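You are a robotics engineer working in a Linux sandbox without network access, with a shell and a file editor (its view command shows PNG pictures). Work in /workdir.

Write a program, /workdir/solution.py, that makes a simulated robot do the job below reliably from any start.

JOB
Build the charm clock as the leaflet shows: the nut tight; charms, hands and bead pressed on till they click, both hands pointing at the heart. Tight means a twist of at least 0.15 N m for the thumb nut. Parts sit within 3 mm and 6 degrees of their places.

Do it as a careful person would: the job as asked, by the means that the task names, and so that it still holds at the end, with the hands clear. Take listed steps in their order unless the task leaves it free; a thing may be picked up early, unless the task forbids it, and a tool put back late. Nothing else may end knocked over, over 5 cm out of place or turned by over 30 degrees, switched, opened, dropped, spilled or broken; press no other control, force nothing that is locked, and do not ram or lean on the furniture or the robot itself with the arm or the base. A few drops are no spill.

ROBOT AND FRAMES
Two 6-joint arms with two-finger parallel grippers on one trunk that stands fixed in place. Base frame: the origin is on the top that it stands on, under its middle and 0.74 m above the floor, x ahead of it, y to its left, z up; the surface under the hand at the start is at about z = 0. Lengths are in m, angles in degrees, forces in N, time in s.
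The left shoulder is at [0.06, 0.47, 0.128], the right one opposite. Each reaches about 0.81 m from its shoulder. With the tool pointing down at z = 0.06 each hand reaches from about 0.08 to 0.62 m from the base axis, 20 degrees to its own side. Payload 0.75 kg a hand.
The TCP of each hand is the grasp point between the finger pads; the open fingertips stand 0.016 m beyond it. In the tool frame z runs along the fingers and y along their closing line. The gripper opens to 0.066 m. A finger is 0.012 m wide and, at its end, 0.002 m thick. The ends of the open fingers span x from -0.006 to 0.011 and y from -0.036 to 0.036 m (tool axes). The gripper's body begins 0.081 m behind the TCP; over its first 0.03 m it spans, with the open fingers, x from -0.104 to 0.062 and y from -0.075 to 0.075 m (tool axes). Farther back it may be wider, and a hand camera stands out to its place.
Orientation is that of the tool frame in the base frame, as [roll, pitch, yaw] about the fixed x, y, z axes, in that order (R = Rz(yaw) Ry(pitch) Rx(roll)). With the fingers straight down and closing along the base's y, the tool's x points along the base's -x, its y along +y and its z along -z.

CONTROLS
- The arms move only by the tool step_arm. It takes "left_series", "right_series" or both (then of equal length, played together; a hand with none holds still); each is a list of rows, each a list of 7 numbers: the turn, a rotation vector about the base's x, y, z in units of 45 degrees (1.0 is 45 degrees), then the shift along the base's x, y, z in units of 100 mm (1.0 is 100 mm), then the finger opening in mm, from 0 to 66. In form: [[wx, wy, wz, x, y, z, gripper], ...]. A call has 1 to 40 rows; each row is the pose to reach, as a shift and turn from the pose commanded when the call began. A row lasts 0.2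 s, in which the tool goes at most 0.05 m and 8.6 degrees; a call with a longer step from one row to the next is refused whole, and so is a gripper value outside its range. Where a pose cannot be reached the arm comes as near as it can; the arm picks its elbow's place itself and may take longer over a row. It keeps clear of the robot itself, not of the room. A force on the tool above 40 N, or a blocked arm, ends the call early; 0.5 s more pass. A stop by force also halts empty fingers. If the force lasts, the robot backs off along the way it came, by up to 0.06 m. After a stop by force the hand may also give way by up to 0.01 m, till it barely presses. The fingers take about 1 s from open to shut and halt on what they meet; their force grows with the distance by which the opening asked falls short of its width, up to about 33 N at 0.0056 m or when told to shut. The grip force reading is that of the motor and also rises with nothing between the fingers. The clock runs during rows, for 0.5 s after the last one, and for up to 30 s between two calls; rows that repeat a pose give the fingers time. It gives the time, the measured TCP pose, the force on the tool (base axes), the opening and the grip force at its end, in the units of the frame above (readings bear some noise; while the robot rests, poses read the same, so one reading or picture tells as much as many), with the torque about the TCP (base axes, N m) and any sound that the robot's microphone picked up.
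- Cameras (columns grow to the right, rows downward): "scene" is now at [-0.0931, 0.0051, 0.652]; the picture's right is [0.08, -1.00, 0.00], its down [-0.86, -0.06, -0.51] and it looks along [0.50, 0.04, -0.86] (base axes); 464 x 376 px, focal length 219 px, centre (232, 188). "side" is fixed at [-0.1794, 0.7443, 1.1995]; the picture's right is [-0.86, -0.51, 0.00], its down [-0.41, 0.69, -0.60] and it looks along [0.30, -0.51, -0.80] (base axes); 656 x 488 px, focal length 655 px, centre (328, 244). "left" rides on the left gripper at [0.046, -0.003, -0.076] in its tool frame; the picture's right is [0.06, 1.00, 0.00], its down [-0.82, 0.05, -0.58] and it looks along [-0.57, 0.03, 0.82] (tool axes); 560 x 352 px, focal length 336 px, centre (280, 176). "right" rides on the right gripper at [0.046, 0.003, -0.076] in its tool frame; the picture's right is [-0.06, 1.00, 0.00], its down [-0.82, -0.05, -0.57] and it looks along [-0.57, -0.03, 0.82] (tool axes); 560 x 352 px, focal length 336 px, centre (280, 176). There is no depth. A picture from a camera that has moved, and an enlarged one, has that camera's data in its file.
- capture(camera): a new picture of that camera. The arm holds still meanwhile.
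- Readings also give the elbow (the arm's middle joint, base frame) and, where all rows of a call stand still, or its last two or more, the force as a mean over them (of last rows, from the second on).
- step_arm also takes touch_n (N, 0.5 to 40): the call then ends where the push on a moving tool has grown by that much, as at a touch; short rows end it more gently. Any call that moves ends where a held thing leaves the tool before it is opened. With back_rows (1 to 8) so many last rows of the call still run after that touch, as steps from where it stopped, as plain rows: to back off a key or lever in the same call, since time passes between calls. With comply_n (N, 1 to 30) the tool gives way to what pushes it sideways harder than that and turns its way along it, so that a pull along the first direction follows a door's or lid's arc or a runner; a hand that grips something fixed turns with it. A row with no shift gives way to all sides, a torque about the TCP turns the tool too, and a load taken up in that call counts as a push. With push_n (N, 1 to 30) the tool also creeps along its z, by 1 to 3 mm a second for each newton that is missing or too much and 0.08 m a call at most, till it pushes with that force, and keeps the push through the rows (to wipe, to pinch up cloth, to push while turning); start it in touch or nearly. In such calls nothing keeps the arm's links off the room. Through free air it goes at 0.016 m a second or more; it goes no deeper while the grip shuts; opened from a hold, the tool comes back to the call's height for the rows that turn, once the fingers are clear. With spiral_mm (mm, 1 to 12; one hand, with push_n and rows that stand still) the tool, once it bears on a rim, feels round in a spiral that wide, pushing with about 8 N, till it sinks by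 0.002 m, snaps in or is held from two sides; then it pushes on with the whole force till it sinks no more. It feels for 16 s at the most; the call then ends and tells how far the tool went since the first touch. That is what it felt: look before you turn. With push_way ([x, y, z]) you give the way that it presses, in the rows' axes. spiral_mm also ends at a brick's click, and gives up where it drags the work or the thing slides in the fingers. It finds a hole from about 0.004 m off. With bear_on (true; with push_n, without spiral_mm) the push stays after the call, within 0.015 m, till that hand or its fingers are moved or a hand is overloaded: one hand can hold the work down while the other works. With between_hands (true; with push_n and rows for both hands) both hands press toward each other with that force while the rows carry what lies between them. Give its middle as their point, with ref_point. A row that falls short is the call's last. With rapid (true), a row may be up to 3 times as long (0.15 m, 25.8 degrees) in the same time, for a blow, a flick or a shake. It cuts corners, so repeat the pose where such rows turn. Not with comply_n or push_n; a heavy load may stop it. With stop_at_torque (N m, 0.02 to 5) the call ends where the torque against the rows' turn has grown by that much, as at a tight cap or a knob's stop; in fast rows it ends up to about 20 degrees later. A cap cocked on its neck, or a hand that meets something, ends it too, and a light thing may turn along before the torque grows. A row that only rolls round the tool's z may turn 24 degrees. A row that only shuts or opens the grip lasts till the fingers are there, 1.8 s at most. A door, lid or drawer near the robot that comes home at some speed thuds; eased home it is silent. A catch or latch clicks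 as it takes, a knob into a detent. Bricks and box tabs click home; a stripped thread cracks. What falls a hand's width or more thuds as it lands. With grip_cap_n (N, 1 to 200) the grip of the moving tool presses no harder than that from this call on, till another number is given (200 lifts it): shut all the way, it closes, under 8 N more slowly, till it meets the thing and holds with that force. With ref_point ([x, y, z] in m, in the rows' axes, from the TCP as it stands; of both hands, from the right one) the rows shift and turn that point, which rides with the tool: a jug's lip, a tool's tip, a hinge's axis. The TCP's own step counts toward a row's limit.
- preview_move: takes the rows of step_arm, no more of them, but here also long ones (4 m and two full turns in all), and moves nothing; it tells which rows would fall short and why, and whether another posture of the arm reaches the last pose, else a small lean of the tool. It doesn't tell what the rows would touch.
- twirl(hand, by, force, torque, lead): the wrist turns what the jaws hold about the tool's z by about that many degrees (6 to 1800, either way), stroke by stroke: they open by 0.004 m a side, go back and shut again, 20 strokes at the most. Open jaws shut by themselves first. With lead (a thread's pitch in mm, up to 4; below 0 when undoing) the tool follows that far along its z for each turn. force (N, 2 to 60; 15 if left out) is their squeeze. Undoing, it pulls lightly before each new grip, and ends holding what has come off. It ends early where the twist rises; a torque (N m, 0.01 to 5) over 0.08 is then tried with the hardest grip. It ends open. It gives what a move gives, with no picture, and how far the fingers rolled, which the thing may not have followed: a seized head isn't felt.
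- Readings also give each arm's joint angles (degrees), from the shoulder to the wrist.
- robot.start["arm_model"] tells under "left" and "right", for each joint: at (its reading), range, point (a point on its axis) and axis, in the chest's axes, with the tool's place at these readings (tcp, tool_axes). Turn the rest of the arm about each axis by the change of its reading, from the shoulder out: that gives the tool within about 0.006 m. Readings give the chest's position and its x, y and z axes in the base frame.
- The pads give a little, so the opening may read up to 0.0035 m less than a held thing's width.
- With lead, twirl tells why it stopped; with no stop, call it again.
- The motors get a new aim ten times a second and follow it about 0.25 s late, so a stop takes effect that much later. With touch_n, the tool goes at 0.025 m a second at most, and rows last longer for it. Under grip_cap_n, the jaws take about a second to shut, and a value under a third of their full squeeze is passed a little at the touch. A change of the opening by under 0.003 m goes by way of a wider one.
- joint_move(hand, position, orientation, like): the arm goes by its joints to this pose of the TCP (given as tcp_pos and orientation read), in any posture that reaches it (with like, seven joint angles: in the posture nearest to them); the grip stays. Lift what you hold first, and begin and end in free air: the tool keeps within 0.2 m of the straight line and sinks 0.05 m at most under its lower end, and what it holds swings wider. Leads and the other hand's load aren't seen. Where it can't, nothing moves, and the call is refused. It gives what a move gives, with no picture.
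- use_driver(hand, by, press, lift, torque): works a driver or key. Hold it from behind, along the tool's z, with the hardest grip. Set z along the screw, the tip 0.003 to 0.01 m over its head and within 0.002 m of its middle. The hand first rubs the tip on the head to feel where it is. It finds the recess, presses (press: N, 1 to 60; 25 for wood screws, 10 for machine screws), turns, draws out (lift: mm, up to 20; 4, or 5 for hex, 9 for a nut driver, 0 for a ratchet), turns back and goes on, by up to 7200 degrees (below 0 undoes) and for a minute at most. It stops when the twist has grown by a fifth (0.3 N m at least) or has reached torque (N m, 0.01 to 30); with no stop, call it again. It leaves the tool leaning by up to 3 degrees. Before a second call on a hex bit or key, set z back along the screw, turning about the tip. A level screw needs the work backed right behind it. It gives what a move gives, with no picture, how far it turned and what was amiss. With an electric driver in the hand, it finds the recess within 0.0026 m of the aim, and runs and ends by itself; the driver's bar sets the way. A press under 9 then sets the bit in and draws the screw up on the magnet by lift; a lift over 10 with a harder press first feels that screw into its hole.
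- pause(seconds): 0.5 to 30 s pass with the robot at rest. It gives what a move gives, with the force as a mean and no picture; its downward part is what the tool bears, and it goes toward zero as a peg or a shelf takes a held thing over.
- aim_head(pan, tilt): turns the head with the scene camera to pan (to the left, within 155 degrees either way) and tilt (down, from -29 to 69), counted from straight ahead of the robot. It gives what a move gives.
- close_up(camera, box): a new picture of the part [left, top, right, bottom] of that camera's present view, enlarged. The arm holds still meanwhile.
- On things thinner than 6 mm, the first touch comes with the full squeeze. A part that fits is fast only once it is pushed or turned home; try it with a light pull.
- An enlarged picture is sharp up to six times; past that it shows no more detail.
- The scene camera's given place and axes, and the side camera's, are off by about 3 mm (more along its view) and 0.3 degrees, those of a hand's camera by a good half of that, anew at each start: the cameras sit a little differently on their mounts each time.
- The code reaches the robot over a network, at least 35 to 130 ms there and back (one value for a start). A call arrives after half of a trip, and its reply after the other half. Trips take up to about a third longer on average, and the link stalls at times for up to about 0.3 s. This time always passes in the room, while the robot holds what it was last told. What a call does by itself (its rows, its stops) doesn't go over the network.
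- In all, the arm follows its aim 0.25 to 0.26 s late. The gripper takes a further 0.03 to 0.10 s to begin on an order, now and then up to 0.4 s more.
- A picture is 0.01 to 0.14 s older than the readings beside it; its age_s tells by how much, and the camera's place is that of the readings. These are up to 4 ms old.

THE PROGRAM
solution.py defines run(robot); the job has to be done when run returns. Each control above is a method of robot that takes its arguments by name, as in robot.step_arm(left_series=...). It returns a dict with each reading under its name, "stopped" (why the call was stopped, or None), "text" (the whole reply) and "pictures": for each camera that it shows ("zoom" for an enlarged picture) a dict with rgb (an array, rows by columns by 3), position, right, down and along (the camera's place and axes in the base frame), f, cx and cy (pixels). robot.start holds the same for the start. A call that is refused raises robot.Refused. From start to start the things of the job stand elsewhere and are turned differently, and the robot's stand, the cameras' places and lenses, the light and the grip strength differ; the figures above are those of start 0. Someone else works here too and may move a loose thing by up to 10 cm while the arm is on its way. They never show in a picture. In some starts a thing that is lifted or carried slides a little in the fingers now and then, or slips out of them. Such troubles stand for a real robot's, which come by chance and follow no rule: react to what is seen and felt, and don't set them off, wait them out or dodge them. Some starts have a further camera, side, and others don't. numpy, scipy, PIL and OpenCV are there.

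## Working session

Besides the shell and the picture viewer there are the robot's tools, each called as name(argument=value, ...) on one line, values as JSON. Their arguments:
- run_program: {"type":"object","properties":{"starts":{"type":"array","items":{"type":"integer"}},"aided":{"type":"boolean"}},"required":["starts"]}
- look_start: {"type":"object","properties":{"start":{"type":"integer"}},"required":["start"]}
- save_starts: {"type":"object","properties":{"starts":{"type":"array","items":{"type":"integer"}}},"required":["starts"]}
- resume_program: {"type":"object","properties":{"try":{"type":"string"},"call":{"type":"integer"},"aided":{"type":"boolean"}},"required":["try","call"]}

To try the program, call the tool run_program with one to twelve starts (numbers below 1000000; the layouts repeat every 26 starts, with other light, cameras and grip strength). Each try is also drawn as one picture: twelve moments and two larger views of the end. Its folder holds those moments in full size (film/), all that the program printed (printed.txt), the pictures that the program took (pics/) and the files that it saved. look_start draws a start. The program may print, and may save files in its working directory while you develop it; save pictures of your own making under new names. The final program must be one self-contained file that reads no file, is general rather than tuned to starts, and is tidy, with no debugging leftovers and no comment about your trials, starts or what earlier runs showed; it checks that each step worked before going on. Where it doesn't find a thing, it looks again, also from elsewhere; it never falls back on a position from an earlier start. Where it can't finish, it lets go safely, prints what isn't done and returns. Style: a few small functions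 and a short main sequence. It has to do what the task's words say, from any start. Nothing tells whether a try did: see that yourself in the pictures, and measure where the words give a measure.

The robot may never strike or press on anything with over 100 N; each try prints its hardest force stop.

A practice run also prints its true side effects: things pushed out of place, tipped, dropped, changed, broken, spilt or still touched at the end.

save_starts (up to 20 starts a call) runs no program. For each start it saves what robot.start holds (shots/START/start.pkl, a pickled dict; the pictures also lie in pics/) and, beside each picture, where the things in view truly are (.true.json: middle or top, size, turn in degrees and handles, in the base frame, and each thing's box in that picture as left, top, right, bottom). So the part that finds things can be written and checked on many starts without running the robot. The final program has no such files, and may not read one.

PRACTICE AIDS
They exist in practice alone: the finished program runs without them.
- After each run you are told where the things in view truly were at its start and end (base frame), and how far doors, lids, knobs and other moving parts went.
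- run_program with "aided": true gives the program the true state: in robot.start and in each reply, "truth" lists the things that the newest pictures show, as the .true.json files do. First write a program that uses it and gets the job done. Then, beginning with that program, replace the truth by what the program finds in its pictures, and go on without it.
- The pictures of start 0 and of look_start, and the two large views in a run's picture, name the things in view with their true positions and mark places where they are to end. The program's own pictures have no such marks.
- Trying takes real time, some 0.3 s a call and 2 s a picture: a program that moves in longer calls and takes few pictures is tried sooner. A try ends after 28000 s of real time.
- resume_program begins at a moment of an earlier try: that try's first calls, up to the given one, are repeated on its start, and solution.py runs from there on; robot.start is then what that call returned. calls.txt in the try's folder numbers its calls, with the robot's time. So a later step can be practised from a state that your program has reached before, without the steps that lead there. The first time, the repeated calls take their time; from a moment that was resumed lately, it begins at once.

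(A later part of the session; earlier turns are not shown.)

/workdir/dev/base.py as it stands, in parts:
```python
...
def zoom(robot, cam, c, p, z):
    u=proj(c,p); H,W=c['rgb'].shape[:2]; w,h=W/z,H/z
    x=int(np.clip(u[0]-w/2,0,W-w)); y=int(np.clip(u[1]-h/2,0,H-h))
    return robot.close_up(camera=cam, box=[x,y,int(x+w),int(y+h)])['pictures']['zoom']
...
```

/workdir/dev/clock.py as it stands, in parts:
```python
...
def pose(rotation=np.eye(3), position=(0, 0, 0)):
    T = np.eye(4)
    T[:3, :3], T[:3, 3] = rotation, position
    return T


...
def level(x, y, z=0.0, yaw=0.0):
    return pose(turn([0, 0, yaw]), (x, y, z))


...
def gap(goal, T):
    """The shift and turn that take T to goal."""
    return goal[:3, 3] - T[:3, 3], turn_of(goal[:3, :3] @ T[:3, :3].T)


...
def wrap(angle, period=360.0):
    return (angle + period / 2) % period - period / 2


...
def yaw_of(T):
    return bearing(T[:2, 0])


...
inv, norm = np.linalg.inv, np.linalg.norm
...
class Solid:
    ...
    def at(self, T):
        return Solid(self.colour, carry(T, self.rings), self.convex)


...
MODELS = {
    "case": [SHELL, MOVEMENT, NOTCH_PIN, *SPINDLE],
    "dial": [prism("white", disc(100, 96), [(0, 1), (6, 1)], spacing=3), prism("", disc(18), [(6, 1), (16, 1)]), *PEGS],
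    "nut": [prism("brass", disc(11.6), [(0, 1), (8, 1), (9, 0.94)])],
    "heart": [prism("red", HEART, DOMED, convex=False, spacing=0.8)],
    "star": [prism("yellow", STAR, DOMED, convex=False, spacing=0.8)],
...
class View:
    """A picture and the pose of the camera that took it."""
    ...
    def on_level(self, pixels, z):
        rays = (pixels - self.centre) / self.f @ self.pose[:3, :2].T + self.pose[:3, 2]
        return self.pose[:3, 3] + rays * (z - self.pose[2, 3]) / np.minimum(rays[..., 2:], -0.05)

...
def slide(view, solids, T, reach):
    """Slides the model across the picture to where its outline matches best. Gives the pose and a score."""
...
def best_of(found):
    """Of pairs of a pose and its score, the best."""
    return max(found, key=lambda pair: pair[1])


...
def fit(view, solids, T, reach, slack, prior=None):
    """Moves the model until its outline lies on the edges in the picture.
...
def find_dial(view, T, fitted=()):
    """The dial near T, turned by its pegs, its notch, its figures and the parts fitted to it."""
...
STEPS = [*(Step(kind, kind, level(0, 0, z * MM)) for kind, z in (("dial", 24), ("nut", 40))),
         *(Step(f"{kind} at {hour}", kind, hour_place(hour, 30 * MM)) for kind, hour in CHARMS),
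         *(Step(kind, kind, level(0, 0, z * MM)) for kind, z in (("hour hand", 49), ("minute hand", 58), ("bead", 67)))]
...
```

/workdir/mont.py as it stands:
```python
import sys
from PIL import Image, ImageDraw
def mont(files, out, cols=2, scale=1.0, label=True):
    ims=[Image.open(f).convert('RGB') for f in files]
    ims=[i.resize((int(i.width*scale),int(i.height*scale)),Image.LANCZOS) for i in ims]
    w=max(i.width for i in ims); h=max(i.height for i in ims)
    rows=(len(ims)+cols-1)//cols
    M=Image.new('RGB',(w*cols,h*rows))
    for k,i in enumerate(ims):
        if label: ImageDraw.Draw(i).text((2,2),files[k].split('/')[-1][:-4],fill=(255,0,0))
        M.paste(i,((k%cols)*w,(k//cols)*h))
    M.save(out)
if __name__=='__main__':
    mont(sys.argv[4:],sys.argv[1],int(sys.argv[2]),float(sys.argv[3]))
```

```bash
cd /workdir && cat src/d_finding.py; cat use.sh; ls dev
```

```text
# ---------------------------------------------------------------- finding the parts

# For each kind: its colour, radius and height (mm), and the turn after which it looks the same.
LOOKS = {
    "case": ("teal", 100, 24, 360), "dial": ("white", 100, 16, 360), "nut": ("brass", 12, 9, 0),
    "heart": ("red", 12, 12, 360), "star": ("yellow", 11, 12, 72),
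    "blue flower": ("blue", 14, 12, 72), "pink flower": ("pink", 14, 12, 72),
    "hour hand": ("black", 8, 9, 360), "minute hand": ("orange", 8, 9, 360), "bead": ("green", 8, 12, 0),
}
HUES = {"red": (-10, 14), "orange": (12, 34), "brass": (30, 60), "yellow": (42, 75),
        "green": (80, 150), "blue": (200, 250), "pink": (-65, -9)}

# The sides, as bearings in a part's own frame, on which it stands on edge; and its pitch where it lies on its head.
VALLEYS, ALL_ROUND, BLADE_EDGES = range(18, 360, 72), range(0, 360, 30), (86.5, 273.5)
EDGES = {"nut": ALL_ROUND, "bead": ALL_ROUND, "heart": (0, 135, 225), "star": VALLEYS, "blue flower": VALLEYS,
         "pink flower": VALLEYS, "hour hand": BLADE_EDGES, "minute hand": BLADE_EDGES}
ON_HEAD = {**dict.fromkeys(EDGES, 180), "hour hand": 171.7, "minute hand": 174.5}
NUT_OVER = pose(turn([0, 180, 0]), 9 * MM * UP)  # The nut looks the same either way up.


def lowest(kind, T):
    points = np.vstack([carry(T, solid.rings).reshape(-1, 3) for solid in MODELS[kind]])
    return points[points[:, 2] < points[:, 2].min() + 0.01 * MM].mean(0)


def middle(kind, T):
    return carry(T, LOOKS[kind][2] * MM / 2 * UP)


def lying(kind, place, pitch, edge):
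    """The pose of a part on a level place, pitched from upright over that edge."""
    T = pose(turn([0, pitch, 0]) @ turn([0, 0, -edge]))
    return place @ nudged(T, -np.r_[middle(kind, T)[:2], lowest(kind, T)[2]])


def place_of(kind, T):
    """The level place under a part."""
    return level(*middle(kind, T)[:2], lowest(kind, T)[2], yaw_of(T))


def contrast(view, colour, inside, outside):
    """How clearly each inner point has more of the colour than its outer one; 0 where that isn't seen."""
    inside, outside = view.project(inside), view.project(outside)
    image, flat = view.likeness(colour), (-1, inside.shape[-2], 2)
    fall = sample(image, inside.reshape(flat)) - sample(image, outside.reshape(flat))
    return np.tanh(np.maximum(fall.reshape(inside.shape[:-1]), -0.3)) * view.shows(inside) * view.shows(outside)


def round_patches(view, kind, z, most):
    """The places at height z where a patch of that kind's colour and size stands out."""
    colour, radius, height, _ = LOOKS[kind]
    pixels = np.stack(np.meshgrid(*(np.arange(0, n, 3) for n in view.size)), -1)
    middles = view.on_level(pixels, z + height * MM / 2)
    inner, outer = max(0.55 * radius, radius - 14), radius + 4 + 0.4 * min(height, radius)
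    score = np.mean([contrast(view, colour, middles + way * inner, middles + way * outer)
                     for way in np.c_[disc(MM, 12), np.zeros(12)]], 0)
    score = cv2.GaussianBlur(score, (0, 0), 1) * (view.hidden()[::3, ::3] == 0)
    score *= np.all(np.abs(middles[..., :2] - [0.3, 0]) < [0.38, 0.7], -1)
    peaks = (score == cv2.dilate(score, np.ones((9, 9)))) & (score > 0.3)
    return [level(x, y, z) for x, y, _ in middles[peaks][np.argsort(-score[peaks])][:most]]


def resemblance(view, kind, T, strict=True):
    """How well the model at T covers a patch of its own colour, from 0 to 1; if strict, also of its own hue."""
    colour, inside, around = LOOKS[kind][0], *np.zeros((2, *view.size[::-1]), np.uint8)
    for solid in MODELS[kind]:
        paint(inside, view, solid, T, 1)
        paint(around, view, solid, T, 1, grow=int(7 * MM * view.scale(T[:3, 3])) + 1)
    seen = (around > 0) & (view.hidden() == 0)
    values, rgb, inside = view.likeness(colour)[seen], view.rgb[seen], inside[seen] > 0
    if min(inside.sum(), (~inside).sum()) < 20:
        return 0.0
    high, low = np.percentile(values[inside], 65), np.median(values[~inside])
    patch = values > (high + low) / 2
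    if high < low + 0.3 or not np.any(patch & inside):
        return 0.0
    hue, strength, _ = cv2.cvtColor(np.median(rgb[patch & inside], 0)[None, None], cv2.COLOR_RGB2HSV)[0, 0]
    first, last = HUES.get(colour, (0, 360))
    if strict and ((hue - first) % 360 > last - first or (strength < 0.15 if colour in HUES else strength > 0.35)):
        return 0.0
    return np.sum(patch & inside) / np.sum(patch | inside)


def refit(view, kind, T, spin=20):
    """The pose near T that suits the picture, and its score."""
    T, share = fit(view, MODELS[kind], T, 0.002, [0.02, 0.02, 0.004, 1, 1, spin])
    return T, np.sqrt(share) * resemblance(view, kind, T)


def hole_darkness(view, kind, T):
    """How much darker than the rest the middle is of that face of the part which is turned to the camera."""
    face = LOOKS[kind][2] * (carry(inv(T), view.pose[:3, 3])[2] > 0)
    ring = carry(T, np.c_[disc(7.5 if kind == "nut" else 5.5, 12), np.full(12, face)] * MM)
    hole, rest = sample(view.rgb, view.project([0.2 * ring + 0.8 * ring.mean(0), ring])).max(-1)
    return 1 - hole.mean() / np.percentile(rest, 35)


def identify(view, kind, place, reach=0.005, pitch=0, edge=0):
    """Tries that kind's model on a level place, turned every way. Gives the best pose and its score."""
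    solids, period = MODELS[kind], 360 if pitch == 90 else LOOKS[kind][3]
    yaws = np.arange(0, max(period, 1), 2 if "hand" in kind else 18 if period == 72 else 30)
    stance = lying(kind, np.eye(4), pitch, edge)
    poses = [place @ level(0, 0, 0, yaw) @ stance for yaw in yaws]
    if "hand" in kind:
        blades = np.array([carry(T, np.linspace([14, 0, 2], [42, 0, 2], 8) * MM) for T in poses])
        aside = np.array([np.cross(UP, T[:3, 0]) * 9 * MM for T in poses])[:, None]
        clear = np.minimum(*(contrast(view, solids[0].colour, blades, blades + way * aside) for way in (1, -1)))
        poses = [poses[clear.sum(1).argmax()]]
    return refit(view, kind, best_of(slide(view, solids, T, reach) for T in poses)[0])


def judge(view, kind, place, T):
    """Tries the stance of T on that place. Gives the pose and a score for its outline and for the hole in its foot."""
    T = nudged(T, gap(place, place_of(kind, T))[0])
    T, score = refit(view, kind, slide(view, MODELS[kind], T, 0.008)[0], 4)
    eye = carry(inv(T), view.pose[:3, 3])
    misfit = abs(np.clip(3 * hole_darkness(view, kind, T), 0, 1) - (eye[2] < 0 or kind == "nut"))
    return T, score - ("hand" not in kind) * misfit * min(abs(eye[2]) / norm(eye), 0.5) / 2


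def how_it_lies(kind, *sightings):
    """The pose and score of a part that may lie on its foot, head or edge, from views with its place in each."""
    stances = [(0, 0)] if kind == "nut" else [(0, 0), (ON_HEAD[kind], 0)]
    stances += [(90, edge) for edge in EDGES[kind] if edge <= LOOKS[kind][3]]
    guesses = [identify(view, kind, place, 0.008, *stance)[0] for view, place in sightings for stance in stances]
    guesses += [nudged(T, degrees=180 * UP) for T in guesses if 45 < tilt_of(T) < 135 and "hand" not in kind]
    found = [[judge(view, kind, place, T) for view, place in sightings] for T in guesses]
    return best_of(max(found, key=lambda fits: sum(score for _, score in fits)))


def recognise(view, kind, place, tumbled):
    """The exact place of a part and its score; only one that may have tumbled is tried in every stance."""
    T, score = identify(view, kind, place)
    score *= kind != "nut" or hole_darkness(view, kind, T) > 0.15
    if tumbled and score < 0.66:
        T, score = how_it_lies(kind, (view, place))
    return level(*middle(kind, T)[:2], place[2, 3], yaw_of(T)), score


def spot(view, kind, z, tumbled):
    """The small parts of that kind that lie at height z in the picture, with their scores."""
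    found = [recognise(view, kind, place, tumbled) for place in round_patches(view, kind, z, 7)
             if "hand" in kind or resemblance(view, kind, place)]
    return [(place, score) for place, score in found if score > 0.4]


def find_clutter(views):
    """The places on the table that are not seen to be bare: where an edge shows, or that no picture covers."""
    places = np.stack(np.meshgrid(np.arange(-0.1, 0.8, 0.003), np.arange(-0.8, 0.8, 0.003), 0), -1)[:, :, 0]
    bare = np.zeros(places.shape[:2], bool)
    for view in views:
        edges = cv2.morphologyEx(np.log(view.rgb + 0.05), cv2.MORPH_GRADIENT, np.ones((3, 3))).max(-1)
        pixels = view.project(places)
        bare |= view.shows(pixels) & (sample(cv2.dilate(edges, np.ones((5, 5))), pixels) < 0.3)
    return KDTree(places[~bare][:, :2])


def find_case(view, T):
    """The case near T, turned by its square movement and its pin."""
    slack = [0.02, 0.02, 0.004, 0.2, 0.2, 5]
    T = fit(view, [SHELL], slide(view, [SHELL], T, 0.02)[0], 0.005, slack)[0]
    T, _ = best_of(slide(view, [MOVEMENT], nudged(T, degrees=a * UP), 0.002) for a in range(0, 90, 4))
    T = fit(view, [SHELL, MOVEMENT], T, 0.003, slack)[0]
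    pin, *sides = (np.array([np.c_[np.full((4, 2), polar(95 * MM, quarter + a)), np.arange(25, 33, 2) * MM]
                             for quarter in (0, 90, 180, 270)]) for a in (0, 4, -4))
    evidence = sum(contrast(view, "brass", carry(T, pin), carry(T, side)).sum(1) for side in sides)
    return fit(view, MODELS["case"], T @ level(0, 0, 0, 90 * evidence.argmax()), 0.002, slack)


def find_dial(view, T, fitted=()):
    """The dial near T, turned by its pegs, its notch, its figures and the parts fitted to it."""
    plate, marks, slack = MODELS["dial"][:1], [*PEGS, *fitted], [0.02, 0.02, 0.01, 6, 6, 5]
    T = fit(view, plate, slide(view, plate, T, 0.02)[0], 0.012, slack)[0]
    T, _ = best_of(slide(view, marks, T @ level(0, 0, 0, a), 0.003) for a in range(0, 360 if fitted else 30, 3))
    T, share = fit(view, [*MODELS["dial"], *fitted], T, 0.004, slack)

    def darkness(hour, x, y):
        points = np.stack(np.meshgrid(np.linspace(*x, 12), np.linspace(*y, 12), 6), -1)[:, :, 0] * MM
        return -sample(view.likeness("white"), view.project(carry(T @ level(0, 0, 0, -30 * hour), points))).mean()

    def evidence(h):
        return (darkness(h, (92, 97), (-3, 3)) - darkness(h, (84, 88), (-3, 3))
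                + 3 * darkness(h, (38, 50), (-9, 9)) + sum(darkness(h + k, (38, 50), (-4, 4)) for k in (3, 6, 9)))

    return T @ level(0, 0, 0, 0 if fitted else -30 * max(range(12), key=evidence)), share


def agreement(view, solids, T):
    """The share of the solids' outline that lies on edges. It is middling where little of them is in view."""
    offsets, clear, spread = edge_misses(view, solids, T, 0.0003)[:, 6:9].T
    return (np.sum((clear > 0.3) & (np.abs(offsets) < 2.5 * spread)) + 5) / (len(clear) + 10)


def match_clock(view, model, near, reach):
    """The clock within reach of where it was. Only its marks, the things off its middle, tell how it is turned."""
    marks = [solid for solid in model if norm(solid.middle[:2]) > 0.02]
    pivot, found = level(*view.on_level(view.centre, 0.03)[:2]), []

    def starts():
        for a in (0, -5, 5):
            yield slide(view, model, pivot @ level(0, 0, 0, a) @ inv(pivot) @ near, reach)[0]
        centred = max(found, key=lambda f: f[2])[0]
        centred = nudged(centred, degrees=wrap(yaw_of(near) - yaw_of(centred)) * UP)
        yield from best_few((slide(view, marks, centred @ level(0, 0, 0, a), 0.003) for a in range(-12, 13, 3)), 3)

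    for T in starts():
        T = fit(view, model, T, 0.002 + reach / 6, [0.01, 0.01, 0.005, 100 * reach, 100 * reach, 3])[0]
        T, share = fit(view, model, T, 0.002, [0.003, 0.003, 0.003, 1, 1, 1.5])
        found.append((T, min(share, 0.2 + agreement(view, marks, T)), share))
        if found[-1][1] > 0.88:
            break
    return max(found, key=lambda f: f[1] - abs(wrap(yaw_of(f[0]) - yaw_of(near))) / 200)[:2]


def find_leaflet(view):
    """The middle of the leaflet's foot, with x toward its back; None if there is none."""
    y, z = np.linspace(-0.2, 0.2, 15), np.linspace(0.01, 0.1, 5)
    inside, outside = (np.vstack([np.c_[0 * y + x, y, 0 * y + foot], *(np.c_[z * LEAN, 0 * z + s, z] for s in (w, -w))])
                       for x, foot, w in ((0.003, 0.005, 0.204), (-0.008, 0, 0.222)))
    places = np.stack(np.meshgrid(np.arange(0.3, 0.75, 0.005), np.arange(-0.35, 0.35, 0.01), 0), -1).reshape(-1, 1, 3)
    best = (None, 0.3)
    for yaw in np.arange(-30, 31, 2):
        R = turn([0, 0, yaw]).T
        score = contrast(view, "white", places + inside @ R, places + outside @ R).mean(1)
        best = best_of([best, (level(*places[score.argmax(), 0], yaw), score.max())])
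    return best[0]


#!/bin/bash
echo "import sys; sys.path.insert(0,'/workdir/dev')" > /workdir/solution.py; cat /workdir/dev/$1.py >> /workdir/solution.py; date
__pycache__
an.py
an2.py
base.py
build.py
calib.py
clock.py
clock_old.py
drop.py
e1.py
e10.py
e11.py
e2.py
e3.py
e4.py
e5.py
e6.py
e7.py
e8.py
e9.py
ed.py
final.py
full.py
g.sh
hb.py
hl.py
last.py
layout.py
lint.py
mt.py
mv.py
nut_t.py
nut_u.py
pin_t.py
pop_t.py
pops.py
pops2.py
rig.py
show.py
sum.py
t1.py
t10.py
t11.py
t12.py
t13.py
t14.py
t15.py
t16.py
t2.py
t3.py
t4.py
t5.py
t6.py
t7.py
t8.py
t9.py
top.py
tr.py
unheard.py
unheard2.py
```

```bash
cd /workdir && cat src/g_bench.py; ls runs/059_start1023/pics | tail -70 | grep png | tr '\n' ' '; cat runs/059_start1023/pics/$(ls runs/059_start1023/pics | grep zoom.json | tail -1)
```

```text
# ---------------------------------------------------------------- what is known about the table

@dataclass(eq=False)
class Step:
    name: str
    kind: str
    place: np.ndarray


# The leaflet's steps in their order: each part and its place on the clock.
CHARMS = [("heart", 12), ("star", 3), ("star", 6), ("star", 9),
          *(("blue flower", hour) for hour in (1, 4, 7, 10)), *(("pink flower", hour) for hour in (2, 5, 8, 11))]
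STEPS = [*(Step(kind, kind, level(0, 0, z * MM)) for kind, z in (("dial", 24), ("nut", 40))),
         *(Step(f"{kind} at {hour}", kind, hour_place(hour, 30 * MM)) for kind, hour in CHARMS),
         *(Step(kind, kind, level(0, 0, z * MM)) for kind, z in (("hour hand", 49), ("minute hand", 58), ("bead", 67)))]
TILES = [(0.47, 0.45), (0.47, 0.0), (0.47, -0.45), (0.14, 0.34), (0.14, 0.0), (0.14, -0.34)]


class Bench:
    """The robot's arms and head, the clock with the steps done so far, and the loose parts."""

    def __init__(self, robot):
        self.link = Link(robot)
        self.head, self.arms = Head(self.link), [Arm(self.link, side) for side in ("right", "left")]
        self.clock, self.leaflet, self.clutter, self.dial_origin = None, None, None, None
        self.done, self.doubted, self.askew, self.nut_started, self.strokes = [], set(), {}, False, 0
        self.loose, self.tumbled, self.trued = {}, set(), set()

    @property
    def left_to_do(self):
        return [step for step in STEPS if step not in self.done]

    @property
    def behind_leaflet(self):
        """What the leaflet hides; its own pictures of the parts don't count."""
        return [] if self.leaflet is None else [(LEAFLET, self.leaflet)]

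    @property
    def pressed(self):
        """The steps done whose parts have clicked on."""
        return [step for step in STEPS[2:] if step in self.done]

    def clicked(self):
        """Whether one more part has clicked on. It objects once an earlier one has popped off."""
        if self.link.clicks < len(self.pressed):
            raise Trouble("another part popped off")
        return self.link.clicks > len(self.pressed)

    def clock_model(self):
        fitted = [solid.at(step.place) for step in self.done for solid in MODELS[step.kind]]
        return [SHELL, NOTCH_PIN, *SPINDLE, *fitted]

    def obstacles(self, but=None):
        found = [[*self.clock[:2, 3], radius * MM, top * MM] for radius, top in ((100, 26), (18, 40), (8, 76))]
        found += [[*(self.clock @ hour_place(hour, 0))[:2, 3], 3 * MM, 33 * MM] for hour in range(12)]
        things = [(step.kind, self.clock @ step.place) for step in self.done[1:]]
        things += [(kind, T) for kind, poses in self.loose.items() for T in poses if T is not but]
        return np.array(found + [post for kind, T in things for post in posts(kind, T)])

    def nearest_arm(self, T):
        return min(self.arms, key=lambda arm: arm.distance(T))

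    def route(self, arm, goal):
        """The way up, across and down to goal, clear of the clock, the leaflet and the robot's own body."""
        start, ends = arm.tool, []
        overhang = 0.13 if min(tilt_of(start), tilt_of(goal)) < STEEP else arm.overhang
        line = np.linspace(start[:2, 3], goal[:2, 3], 30)
        passing = 0 if self.clock is None else norm(line - self.clock[:2, 3], axis=1).min() - overhang
        height = 0.2 * overhang + (0.11 if passing < 0.055 else 0.078 if passing < 0.14 or not arm.load else 0.06)
        for T in (start, goal):
            over = arm.above(T, max(height - T[2, 3], 0))
            out = nudged(over, (over[:3, 3] - arm.shoulder) * [1, 1, 0] * max(0.22 / arm.distance(over) - 1, 0))
            x = max(out[0, 3], 0.15)
            if self.leaflet is not None:
                x = min(x, out[0, 3] - carry(inv(self.leaflet), out[:3, 3])[0] - 0.06 - overhang)
            stops = [T, over, out, nudged(out, (x - out[0, 3], 0, 0))]
            ends.append([stop for last, stop in zip(stops, stops[1:]) if norm(gap(stop, last)[0]) > 5 * MM])
        return [*ends[0], *ends[1][::-1], goal]

    def travel(self, arm, goal, opening=None):
        if not arm.move(*self.route(arm, goal), opening=opening, step=0.025 if arm.load else 0.04):
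            lost = arm.load and arm.width < 8 * MM
            raise Trouble(f"the {arm.load.kind} slipped out" if lost else "the arm was stopped")

    def park(self, *arms):
        for arm in arms or self.arms:
            if norm(gap(arm.home, arm.tool)[0]) > 0.04:
                self.travel(arm, arm.home)

    def hover(self, arm, point, height, aside=0):
        """Takes the hand camera as nearly over that point as the arm reaches, facing outward or aside."""
        heading = bearing(point[:2] - arm.shoulder[:2]) + aside
        toward = point[:2] - polar(0.05, heading) - arm.shoulder[:2]
        point = arm.shoulder[:2] + polar(np.clip(norm(toward), 0.2, 0.54), bearing(toward))
        self.travel(arm, pose(pointing(heading, 0 if aside else 10), (*point, height)), opening=0.066)
        return arm.look()

    def use(self, arm):
        """Clears the way for that arm; before its first work it learns its lean from the clock."""
        self.park(*(other for other in self.arms if other is not arm))
        if arm.side not in self.trued and self.done:
            self.see_clock(arm, self.hover(arm, self.clock[:3, 3], 0.16), 0.03)
            self.trued.add(arm.side)

    def see_clock(self, arm, view, reach):
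        """Fits the clock in a hand camera's view. Since it stands level, any slant is the arm's lean."""
        T, share = match_clock(view, self.clock_model(), self.clock, reach)
        if share < 0.7:
            T, share = match_clock(view, self.clock_model(), self.clock, 0.03)
        if share < 0.6 or tilt_of(T) > 10 or abs(T[2, 3]) > 0.025:
            raise Trouble("the clock is not where it was")
        before = arm.tool
        arm.lean = arm.lean + turn([0, 0, -arm.azimuth(before)]) @ righting(T)
        self.clock = arm.tool @ inv(before) @ T

    def follow_clock(self, view):
        """Small corrections from close by, where the fingers hide most of the pegs."""
        T, share = fit(view, self.clock_model(), self.clock, 0.002, [0.002, 0.002, 0.001, 0.1, 0.1, 0.2])
        if share > 0.6:
            self.clock = level(*T[:3, 3], yaw_of(T))

    def find_big(self, kind, z=0.0):
        """The case or the dial, by the head camera. Until the dial is seated, it may lean steeply on something."""
        leans = [(0, 0, 0), *((*polar(24, a), 0) for a in range(0, 360, 30) if not self.done)]
        fitted = [solid.at(inv(STEPS[0].place) @ step.place) for step in self.pressed for solid in MODELS[step.kind]]
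        for pan in (0, 30, -30):
            whole = self.head.aim(pan)
            whole.blockers = self.behind_leaflet
            for patch in round_patches(whole, kind, z, 3):
                view = self.head.look(patch[:3, 3], 0.31)
                T, share = find_case(view, patch) if kind == "case" else best_of(
                    find_dial(view, nudged(patch, degrees=lean), fitted) for lean in leans)
                if share > 0.7:
                    return T
        raise Trouble(f"the {kind} was not found")

    def find_clock(self):
        self.park()
        if self.leaflet is None:
            self.leaflet = find_leaflet(self.head.aim())
        T = self.find_big("dial", 0.024) if self.done else self.find_big("case")
        self.clock, self.loose = level(*T[:2, 3], 0 if self.done else T[2, 3], yaw_of(T)), {}

    def table_views(self):
        """Ever more pictures in which a loose part may show, each with the height at which it would lie."""
        clock = [(solid, self.clock) for solid in self.clock_model()] + self.behind_leaflet
        on_clock = [pair for pair in clock if pair[0].middle[2] > 0.031]
        for pan in (0, 35, -35):
            self.head.aim(pan)
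            views = [self.head.look(turn([0, 0, pan]) @ (x, y, 0), 0.37 + 0.38 * x, clock) for x, y in TILES]
            self.clutter = self.clutter if pan else find_clutter(views)
            yield [(view, 0.0) for view in views]
            if not pan:
                yield [(self.head.look(self.clock[:3, 3], 0.26, on_clock), 0.03)]
        for arm in self.arms:
            for x, y in ((0.25, 0.3), (0.45, 0.3), (0.45, 0.05), (0.22, 0.05)):
                view = self.hover(arm, np.array([x, y * np.sign(arm.shoulder[1])]), 0.2)
                view.blockers += clock
                yield [(view, 0.0)]
            self.park(arm)

    def survey(self, needed):
        """Looks for all the loose parts, and goes on looking until there is one of the needed kind."""
        self.park()
        not_loose = [arm.load.kind for arm in self.arms if arm.load] + (["nut"] if self.nut_started else [])
        wanted = collections.Counter(step.kind for step in self.left_to_do) - collections.Counter(not_loose)
        self.loose = {kind: [] for kind in wanted}
        for looks, views in enumerate(self.table_views()):
            missing = [kind for kind in wanted if len(self.loose[kind]) < wanted[kind]]
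            found = [(score, kind, T) for kind in missing for view, z in views
                     for T, score in spot(view, kind, z, kind in self.tumbled)]
            for score, kind, T in sorted(found, key=lambda f: -f[0]):
                taken = any(norm(T[:2, 3] - other[:2, 3]) < 0.014 for poses in self.loose.values() for other in poses)
                if taken or len(self.loose[kind]) == wanted[kind]:
                    continue
                if len(views) > 1 and (score < 0.66 or "hand" in kind):
                    T, score = recognise(self.head.look(T[:3, 3], 0.2), kind, T, kind in self.tumbled)
                if score > 0.6:
                    self.loose[kind].append(T)
            if needed is None or len(self.loose[needed]) >= (1 if looks else wanted[needed]):
                return
        raise Trouble(f"no loose {needed} was found")

    def crowding(self, points, radius):
        """How badly things on the table reach into that radius round these points."""
        return 3 * (max(0, radius - self.clutter.query(points[:, :2])[0].min(initial=1)) / (5 * MM)) ** 2

    def free_spots(self, kind, arms, near):
        """Places on the table, beginning with the bare ones where these arms work with ease."""
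        radius, obstacles = max(0.04, OVERHANG.get(kind, 0) + 0.005), self.obstacles()

        def cost(T):
            taken = room(T[None, :3, 3], obstacles + [0, 0, 0, 1], self.leaflet) < radius + 0.01
            taken |= norm(T[:2, 3] - self.clock[:2, 3]) < 0.165
            reach = sum(max(0, abs(arm.distance(T) - 0.4) - 0.1) ** 2 for arm in arms) / 0.06 ** 2
            return self.crowding(T[None, :3, 3], radius) + HOPELESS * taken + reach + 3 * norm(T[:2, 3] - near[:2, 3])

        grid = [level(x, y) for x in np.arange(0.15, 0.46, 0.025) for y in np.arange(-0.4, 0.41, 0.025)]
        return sorted(grid, key=cost)


648_scene.png 649_zoom.png 650_zoom.png 651_zoom.png 652_zoom.png 653_zoom.png 654_zoom.png 655_zoom.png 656_zoom.png 658_left.png 660_left.png 665_right.png 668_right.png 671_right.png 675_right.png 679_right.png 694_right.png 695_right.png 700_left.png 703_left.png 706_left.png 710_left.png 714_left.png 725_left.png 726_left.png 731_right.png 734_right.png 737_right.png 742_right.png 745_right.png 746_zoom.png 751_right.png 752_zoom.png 762_scene.png 763_zoom.png {"position": [-0.0878, -0.0001, 0.6577], "right": [-0.0012, -1.0, 0.0], "down": [-0.8183, 0.001, -0.5747], "along": [0.5747, -0.0007, -0.8183], "f": 1134.4, "cx": 136.8, "cy": 161.1, "age_s": 0.033}
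```

```bash
cd /workdir && tail -175 runs/059_start1023/calls.txt | cut -c1-110 | head -110
```

```text
541 482.5 s preview_move
542 486.3 s step_arm
543 486.4 s capture
544 487.6 s step_arm
545 488.4 s step_arm
546 488.4 s capture
547 489.2 s step_arm
548 490.1 s step_arm
549 490.2 s capture
550 490.9 s step_arm
551 491.7 s step_arm
552 491.8 s capture
553 492.8 s step_arm
554 493.5 s step_arm
555 494.3 s step_arm
556 495.1 s step_arm
557 495.1 s capture
558 496.3 s step_arm
559 501.5 s step_arm
560 501.6 s capture
561 502.9 s step_arm
562 503.7 s step_arm
563 503.7 s capture
564 504.6 s step_arm
565 505.3 s step_arm
566 506.1 s step_arm
567 506.9 s step_arm
568 507.6 s step_arm
569 508.4 s step_arm
570 509.4 s step_arm
571 510.5 s step_arm
572 510.6 s capture
573 510.8 s capture
574 511.0 s preview_move
575 511.1 s preview_move
576 513.8 s step_arm
577 513.9 s capture
578 517.9 s step_arm
579 518.0 s capture
580 518.1 s close_up
581 518.9 s close_up
582 519.0 s capture
583 519.1 s close_up
584 519.2 s close_up
585 519.3 s close_up
586 519.3 s close_up
587 519.4 s close_up
588 519.5 s close_up
589 525.3 s close_up
590 525.4 s close_up
591 528.6 s step_arm
592 528.7 s capture
593 532.8 s step_arm
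594 532.8 s capture
595 534.6 s preview_move
596 534.7 s preview_move
597 538.5 s step_arm
598 538.5 s capture
599 541.7 s step_arm
600 541.8 s capture
601 541.9 s close_up
602 542.8 s close_up
603 543.0 s capture
604 543.0 s close_up
605 543.1 s close_up
606 543.2 s close_up
607 543.2 s close_up
608 543.3 s close_up
609 543.6 s close_up
610 549.7 s close_up
611 549.8 s close_up
612 553.2 s step_arm
613 553.3 s capture
614 557.3 s step_arm
615 557.4 s capture
616 562.2 s step_arm
617 562.3 s preview_move
618 562.3 s preview_move
619 566.3 s step_arm
620 566.3 s capture
621 567.6 s step_arm
622 568.4 s step_arm
623 568.5 s capture
624 569.2 s step_arm
625 570.0 s step_arm
626 570.1 s capture
627 571.2 s step_arm
628 574.8 s step_arm
629 574.9 s capture
630 576.1 s step_arm
631 576.9 s step_arm
632 577.7 s step_arm
633 577.7 s capture
634 578.6 s step_arm
635 579.4 s step_arm
636 580.1 s step_arm
637 580.9 s step_arm
638 581.6 s step_arm
639 582.4 s step_arm
640 583.2 s step_arm
641 583.9 s step_arm
642 584.7 s step_arm
643 585.5 s step_arm
644 586.2 s step_arm
645 587.0 s step_arm
646 587.9 s step_arm
647 589.1 s step_arm
648 589.1 s capture
649 589.4 s capture
650 593.0 s step_arm
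```

```bash
cd /workdir && ls runs/059_start1023/pics | grep png | tail -60 | head -36 | tr '\n' ' '; echo; for s in 1020 1025; do ls runs/059_start$s/pics | grep png | tail -80 | tr '\n' ' '; echo; done
```

```text
596_right.png 601_right.png 605_right.png 608_right.png 617_right.png 618_right.png 622_right.png 624_scene.png 625_zoom.png 626_zoom.png 627_scene.png 628_zoom.png 629_zoom.png 630_zoom.png 631_zoom.png 632_zoom.png 633_zoom.png 634_zoom.png 635_zoom.png 637_left.png 639_left.png 643_left.png 645_scene.png 646_zoom.png 647_zoom.png 648_scene.png 649_zoom.png 650_zoom.png 651_zoom.png 652_zoom.png 653_zoom.png 654_zoom.png 655_zoom.png 656_zoom.png 658_left.png 660_left.png 
631_right.png 639_right.png 640_right.png 644_right.png 647_right.png 650_right.png 654_right.png 658_right.png 660_right.png 669_right.png 670_right.png 674_right.png 677_right.png 680_right.png 683_right.png 687_right.png 696_right.png 697_right.png 702_left.png 704_scene.png 705_zoom.png 706_zoom.png 707_scene.png 708_zoom.png 709_zoom.png 710_zoom.png 711_zoom.png 712_zoom.png 713_zoom.png 714_zoom.png 715_zoom.png 716_zoom.png 718_left.png 720_left.png 724_left.png 726_left.png 729_left.png 733_left.png 735_left.png 750_left.png 751_left.png 755_left.png 758_left.png 761_left.png 765_left.png 769_left.png 781_left.png 782_left.png 788_right.png 791_right.png 794_right.png 798_right.png 799_zoom.png 803_right.png 804_zoom.png 814_right.png 817_right.png 819_scene.png 820_zoom.png 821_scene.png 822_zoom.png 823_zoom.png 824_zoom.png 825_zoom.png 826_zoom.png 827_zoom.png 841_zoom.png 843_right.png 844_zoom.png 846_right.png 847_zoom.png 851_right.png 854_right.png 858_right.png 863_right.png 864_zoom.png 868_right.png 869_zoom.png 879_scene.png 880_zoom.png 
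499_left.png 500_left.png 504_left.png 507_left.png 512_left.png 514_left.png 518_left.png 522_left.png 530_left.png 531_left.png 537_right.png 540_right.png 544_right.png 547_right.png 551_right.png 555_right.png 563_right.png 564_right.png 569_right.png 572_right.png 575_right.png 579_right.png 582_right.png 591_right.png 592_right.png 596_right.png 598_right.png 603_right.png 606_right.png 609_right.png 613_right.png 621_right.png 622_right.png 626_right.png 629_right.png 634_right.png 637_right.png 640_right.png 644_right.png 652_right.png 653_right.png 658_left.png 660_scene.png 661_zoom.png 662_zoom.png 663_scene.png 664_zoom.png 665_zoom.png 666_zoom.png 667_zoom.png 668_zoom.png 669_zoom.png 670_zoom.png 671_zoom.png 673_left.png 675_left.png 679_left.png 681_left.png 684_left.png 687_left.png 692_left.png 696_left.png 714_left.png 715_left.png 719_left.png 722_left.png 725_left.png 730_left.png 734_left.png 744_left.png 745_left.png 751_right.png 754_right.png 757_right.png 760_right.png 761_zoom.png 764_right.png 765_zoom.png 775_scene.png 776_zoom.png 
```

```bash
cd /workdir && A=runs/059_start1023/pics; B=runs/059_start1020/pics; C=runs/059_start1025/pics; python3 mont.py m.png 3 0.8 $A/622_right.png $A/624_scene.png $A/637_left.png $A/639_left.png $A/643_left.png $A/665_right.png $B/702_left.png $B/704_scene.png $B/724_left.png $C/658_left.png $C/660_scene.png $C/679_left.png
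```

```text
(no output)
```

View /workdir/m.png

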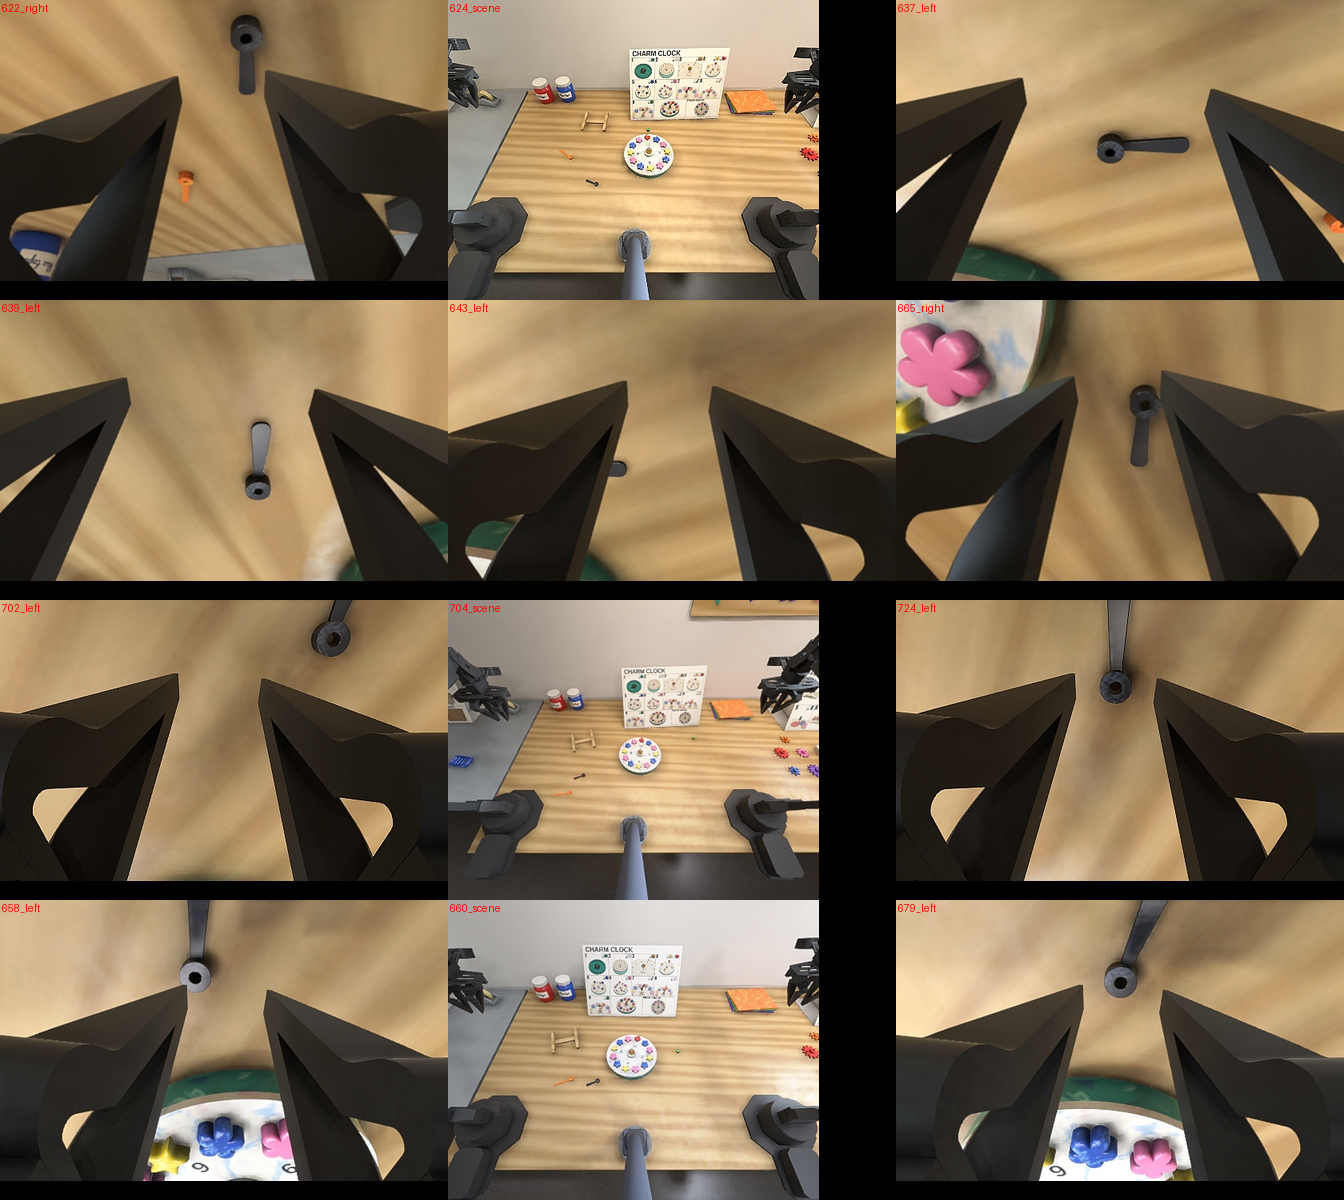

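```bash
cd /workdir && cat > dev/measure.py <<'EOF'
import sys,glob,re,json,cv2,numpy as np
sys.path.insert(0,'/workdir/dev')
from clock import *
def load(f):
    d=json.load(open(f[:-4]+'.json')); d['rgb']=cv2.imread(f)[...,::-1].copy()
    return View({k:(np.array(v) if isinstance(v,list) else v) for k,v in d.items()})
for d in sorted(glob.glob(f'/workdir/runs/{sys.argv[1]}_*')):
    f=max(glob.glob(d+'/pics/*zoom.png'),key=lambda f:int(re.match(r'\d+',f.split('/')[-1]).group()))
    v=load(f)
    fitted=[s.at(inv(STEPS[0].place)@st.place) for st in STEPS[2:14] for s in MODELS[st.kind]]
    c=v.on_level((v.size-1)/2,0.032)
    T,share=find_dial(v,level(c[0],c[1],0.024),fitted)
    C=level(*T[:3,3],yaw_of(T))@inv(STEPS[0].place)
    out=[f'{d[-9:]} dial {share:.2f} yaw {yaw_of(C):6.1f}']
    for st in STEPS[15:]:
        seat=C@st.place
        v.blockers=[(s,C@STEPS[-1].place) for s in MODELS['bead']] if st.kind!='bead' else []; v.mask=None
        S,_=best_of(slide(v,MODELS[st.kind],seat@level(0,0,0,a),0.001 if st.kind!='bead' else 0.006) for a in (range(-20,21,2) if st.kind!='bead' else [0]))
        if st.kind=='bead':
            S=pose(S[:3,:3],S[:3,3]); S,sh=fit(v,MODELS[st.kind],S,0.002,[0.0003,0.0003,0.01,0.1,0.1,0.01],seat)
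        else:
            S,sh=fit(v,MODELS[st.kind],S,0.002,[0.0003,0.0003,0.003,0.1,0.1,15],seat)
        out.append(f'{st.kind}: dz {gap(S,seat)[0][2]*1000:5.1f} mm' + (f' yaw {wrap(yaw_of(inv(seat)@S)):5.1f}' if st.kind!='bead' else '')+f' ({sh:.2f})')
    print(' | '.join(out))
EOF
python3 dev/measure.py 059
```

```text
start1014 dial 0.95 yaw   12.8 | minute hand: dz   1.6 mm yaw   3.4 (0.42) | bead: dz   1.6 mm (0.98)
start1015 dial 0.97 yaw  -69.5 | minute hand: dz   0.7 mm yaw   1.0 (0.90) | bead: dz   0.3 mm (1.00)
start1016 dial 0.95 yaw    6.2 | minute hand: dz   0.3 mm yaw  -0.4 (0.70) | bead: dz   0.1 mm (1.00)
start1017 dial 0.95 yaw   -0.1 | minute hand: dz   0.7 mm yaw  -1.0 (0.63) | bead: dz   0.5 mm (1.00)
start1018 dial 0.96 yaw    3.3 | minute hand: dz   1.5 mm yaw   8.4 (0.46) | bead: dz   2.0 mm (0.97)
start1019 dial 0.97 yaw    7.7 | minute hand: dz   1.1 mm yaw   2.9 (0.46) | bead: dz   1.2 mm (0.99)
start1020 dial 0.96 yaw   -7.1 | minute hand: dz   0.6 mm yaw   7.1 (0.50) | bead: dz   1.2 mm (0.98)
start1021 dial 0.97 yaw -153.2 | minute hand: dz   1.0 mm yaw   0.9 (0.96) | bead: dz   1.1 mm (0.99)
start1022 dial 0.98 yaw  106.9 | minute hand: dz   1.0 mm yaw  -0.1 (0.99) | bead: dz   1.1 mm (0.97)
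start1023 dial 0.96 yaw    1.8 | minute hand: dz   1.1 mm yaw   4.4 (0.45) | bead: dz   1.2 mm (0.97)
start1024 dial 0.96 yaw   73.7 | minute hand: dz   0.5 mm yaw  -0.7 (0.93) | bead: dz  -0.0 mm (0.99)
start1025 dial 0.95 yaw  -17.9 | minute hand: dz   1.1 mm yaw  -0.4 (0.72) | bead: dz   1.0 mm (0.94)
```

```bash
cd /workdir && cat src/e_robot.py
```

```text
# ---------------------------------------------------------------- the robot

def pointing(heading, tilt=0.0):
    """The tool's axes with the fingers down, leaning out by tilt along heading."""
    return turn([0, 0, heading]) @ turn([0, -tilt, 0]) @ np.diag([-1.0, 1, -1])


def heading_of(T):
    return bearing(T[:2, 1]) - 90


class Link:
    """The robot, its newest readings, and how many parts have been heard to click on and not to pop off."""

    def __init__(self, robot):
        self.robot, self.clicks = robot, 0
        self.note(robot.start)

    def note(self, reply):
        self.now = reply
        self.tcp = {side: pose(Rotation.from_euler("xyz", reply[side + "_orientation"], degrees=True).as_matrix(),
                               reply[side + "_tcp_pos"]) for side in ("left", "right")}

    def call(self, control, **arguments):
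        try:
            reply = getattr(self.robot, control)(**arguments)
        except self.robot.Refused as refusal:
            raise Trouble(f"{control} was refused: {refusal}") from None
        if "left_tcp_pos" in reply:
            self.note(reply)
        heard = str(reply.get("heard"))
        self.clicks += heard.count("snap") - heard.count("pop")
        return reply

    def picture(self, camera):
        return self.call("capture", camera=camera)["pictures"][camera]

    def close_up(self, camera, whole, point, times):
        """An enlarged picture around that point of the whole view."""
        size = np.round(whole.size / times)
        corner = np.round(np.clip(whole.project(point) - size / 2, 0, whole.size - size))
        part = np.r_[corner, corner + size].astype(int).tolist()
        return self.call("close_up", camera=camera, box=part)["pictures"]["zoom"]


class Head:
    def __init__(self, link):
        self.link, self.pan = link, None

    def aim(self, pan=0):
        if pan != self.pan:
            self.link.call("aim_head", pan=pan, tilt=55)
        self.pan, self.whole = pan, View(self.link.picture("scene"))
        return self.whole

    def look(self, point, width, blockers=()):
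        """A close view, about width across, of that point."""
        times = np.clip(self.whole.size[0] / (width * self.whole.scale(point)), 1, 6)
        return View(self.link.close_up("scene", self.whole, point, times), blockers=blockers)


class Arm:
    """An arm. Its poses are the readings, corrected by what its camera has shown.

    load is the plan for the part in its fingers.
    taken and held are that part's first and present pose in the tool frame.
    """

    def __init__(self, link, side):
        self.link, self.side = link, side
        self.shoulder = np.array([0.06, 0.47 if side == "left" else -0.47, 0.128])
        self.home = pose(pointing(0), (0.33, self.shoulder[1], 0.28))
        self.lean, self.opening = np.zeros(3), 0.066
        self.mount, self.mount_error = None, np.zeros(3)
        self.load, self.taken, self.held, self.mishaps = None, None, None, []

    def distance(self, T):
        return norm(T[:2, 3] - self.shoulder[:2])

    def azimuth(self, T):
        return bearing(T[:3, 3] - 0.2 * T[:3, 2] - self.shoulder)

    def roll(self, T):
        return wrap(heading_of(T) - self.azimuth(T))

    def above(self, T, height):
        """T, raised. Beside the arm's own foot the way up slants outward, since the shoulder overhangs."""
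        outward = (T[:3, 3] - self.shoulder) * [1, 1, 0] / self.distance(T)
        slant = np.interp(self.distance(T) - 0.55 * self.overhang, [0.1, 0.15, 0.19], [1, 0.6, 0])
        return nudged(T, height * (UP + slant * outward))

    def leaned(self, T, sign=1):
        """The joints' errors mostly turn the tool within the plane of the arm."""
        return nudged(T, degrees=sign * turn([0, 0, self.azimuth(T)]) @ self.lean)

    @property
    def tool(self):
        return self.leaned(self.link.tcp[self.side])

    @property
    def width(self):
        return self.link.now[self.side + "_width"]

    @property
    def overhang(self):
        """How far the held part stands out from the fingers."""
        return OVERHANG.get(self.load and self.load.kind, 0)

    @property
    def push(self):
        return self.link.now[self.side + "_wrist_force"][2]

    @property
    def twist(self):
        return self.link.now[self.side + "_wrist_torque"][2]

    def way(self, start, goal, step, degrees):
        """Poses from start to goal, on which the wrist stays within its range."""
        spin = self.roll(goal) - self.roll(start) + wrap(self.azimuth(goal) - self.azimuth(start))
        shift, rest = gap(nudged(goal, degrees=-spin * UP), start)
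        count = int(max(norm(shift) / step, (abs(spin) + norm(rest)) / degrees)) + 1
        shares = np.arange(1, count + 1) / count
        return [nudged(nudged(start, shift * s, rest * s), degrees=spin * s * UP) for s in shares]

    def rows(self, start, path):
        """The path as steps from start. A turn goes on counting beyond 180 degrees."""
        rows, before = [], np.zeros(3)
        for T in path:
            shift, turned = gap(self.leaned(T, -1), self.leaned(start, -1))
            before = min((turned, turned * (1 - 360 / max(norm(turned), 1e-9))), key=lambda v: norm(v - before))
            rows.append([*(before / 45), *(shift * 10), self.opening / MM])
        return {self.side + "_series": rows}

    def move(self, *goals, opening=None, step=0.04, degrees=8, **options):
        """Goes straight from goal to goal. Tells whether it got there without a stop or a click."""
        self.opening = self.opening if opening is None else min(opening, 0.066)
        start, clicks, path = self.tool, self.link.clicks, []
        for here, goal in zip((start, *goals), goals):
            path += path[-1:] + self.way(here, goal, step, degrees)
        while path:
            count = next((k for k, T in enumerate(path) if k == 40 or norm(gap(T, start)[1]) > 170), len(path))
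            if self.link.call("step_arm", **self.rows(start, path[:count]), **options)["stopped"]:
                return False
            start, path = path[count - 1], path[count:]
        return self.link.clicks == clicks

    def rise(self, height):
        self.move(self.above(self.tool, height), step=0.015)

    def unload(self):
        """Takes the push off whatever the hand bears on."""
        for _ in range(5):
            if self.push > 4:
                self.rise((1 + 0.7 * self.push) * MM)

    def settle(self, goal, within=1.0 * MM, above=1.5 * MM, below=2.5 * MM, slant=2.0, tries=3):
        """Goes to goal from above. The joints stick, so it corrects by the readings, and turns no more than it must."""
        for _ in range(3):
            if gap(goal, self.tool)[0][2] > below:
                self.rise(gap(goal, self.tool)[0][2] + 12 * MM)
        for attempt in range(tries):
            shift, turned = gap(goal, self.tool)
            if attempt and norm(shift[:2]) < within and -shift[2] < above:
                return
            drop = max(-shift[2] if shift[2] > -5 * MM else -0.9 * shift[2] - above / 2, 0)
            turned *= drop > 10 * MM or norm(turned) > slant
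            if not self.move(nudged(self.tool, np.r_[shift[:2], -drop], turned), step=0.015) or self.push > 5:
                return

    def twirl(self, degrees, step=20, **options):
        """Rolls the wrist alone, clockwise from above. Tells whether it got there without a stop."""
        count = int(abs(degrees) / step) + 1
        turns = np.outer(np.arange(1, count + 1) * degrees / count / 45, self.link.tcp[self.side][:3, 2])
        rows = [[*turned, 0, 0, 0, self.opening / MM] for turned in turns]
        return not self.link.call("step_arm", **{self.side + "_series": rows}, **options)["stopped"]

    def grip(self, opening):
        self.move(self.tool, opening=opening)

    def feel_in(self, width=3):
        """Feels for the hole in a spiral that many mm wide, and presses home."""
        still = self.rows(self.tool, [self.tool] * 3)
        self.link.call("step_arm", **still, push_n=12, push_way=[0, 0, -1], spiral_mm=width)

    def release(self, wider=7 * MM):
        """Eases the push without pulling at the part, and opens a little."""
        self.load = None
        if self.push > 6:
            self.rise(0.4 * self.push * MM)
        if not self.opening:
            self.grip(max(self.width, 0.01) + wider)

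    def let_go(self, wider=7 * MM):
        self.release(wider)
        self.rise(0.04)

    def holding_at(self, T, height=0.0):
        """The tool's pose that takes the held part to T, or that far above it."""
        return self.above(T @ inv(self.held), height)

    def can_reach(self, *goals):
        """Asks the robot whether it gets through these poses without meeting itself."""
        path = [T for here, goal in zip((self.tool, *goals), goals) for T in self.way(here, goal, 0.3, 80)]
        return "short" not in self.link.call("preview_move", **self.rows(self.tool, path))["text"]

    def look(self, point=None, times=1):
        """What the hand camera sees; enlarged around a point, if one is given."""
        picture = self.link.close_up(self.side, self.seen, point, times) if times > 1 else self.link.picture(self.side)
        view = View(picture)
        if self.mount is None:
            self.mount = inv(self.link.tcp[self.side]) @ view.pose
        self.link.tcp[self.side] = view.pose @ inv(self.mount)
        view.pose = self.tool @ nudged(self.mount, self.mount_error)
        view.blockers = [(solid, self.tool) for solid in knuckles(self.width) + fingers(self.width)]
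        if times == 1:
            self.seen = view
        return view

    def find_fingers(self):
        """Learns from the outline of the fingers where the camera really sits."""
        view, model = self.look(), fingers(self.width)
        view.blockers = view.blockers[:2]
        T = slide(view, model, self.tool, 0.005)[0]
        T, share = fit(view, model, T, 0.003, [0.004, 0.004, 0.004, 0.05, 0.05, 0.05], self.tool)
        if share > 0.5:
            self.mount_error = self.mount_error - (inv(self.tool) @ T)[:3, 3]
```

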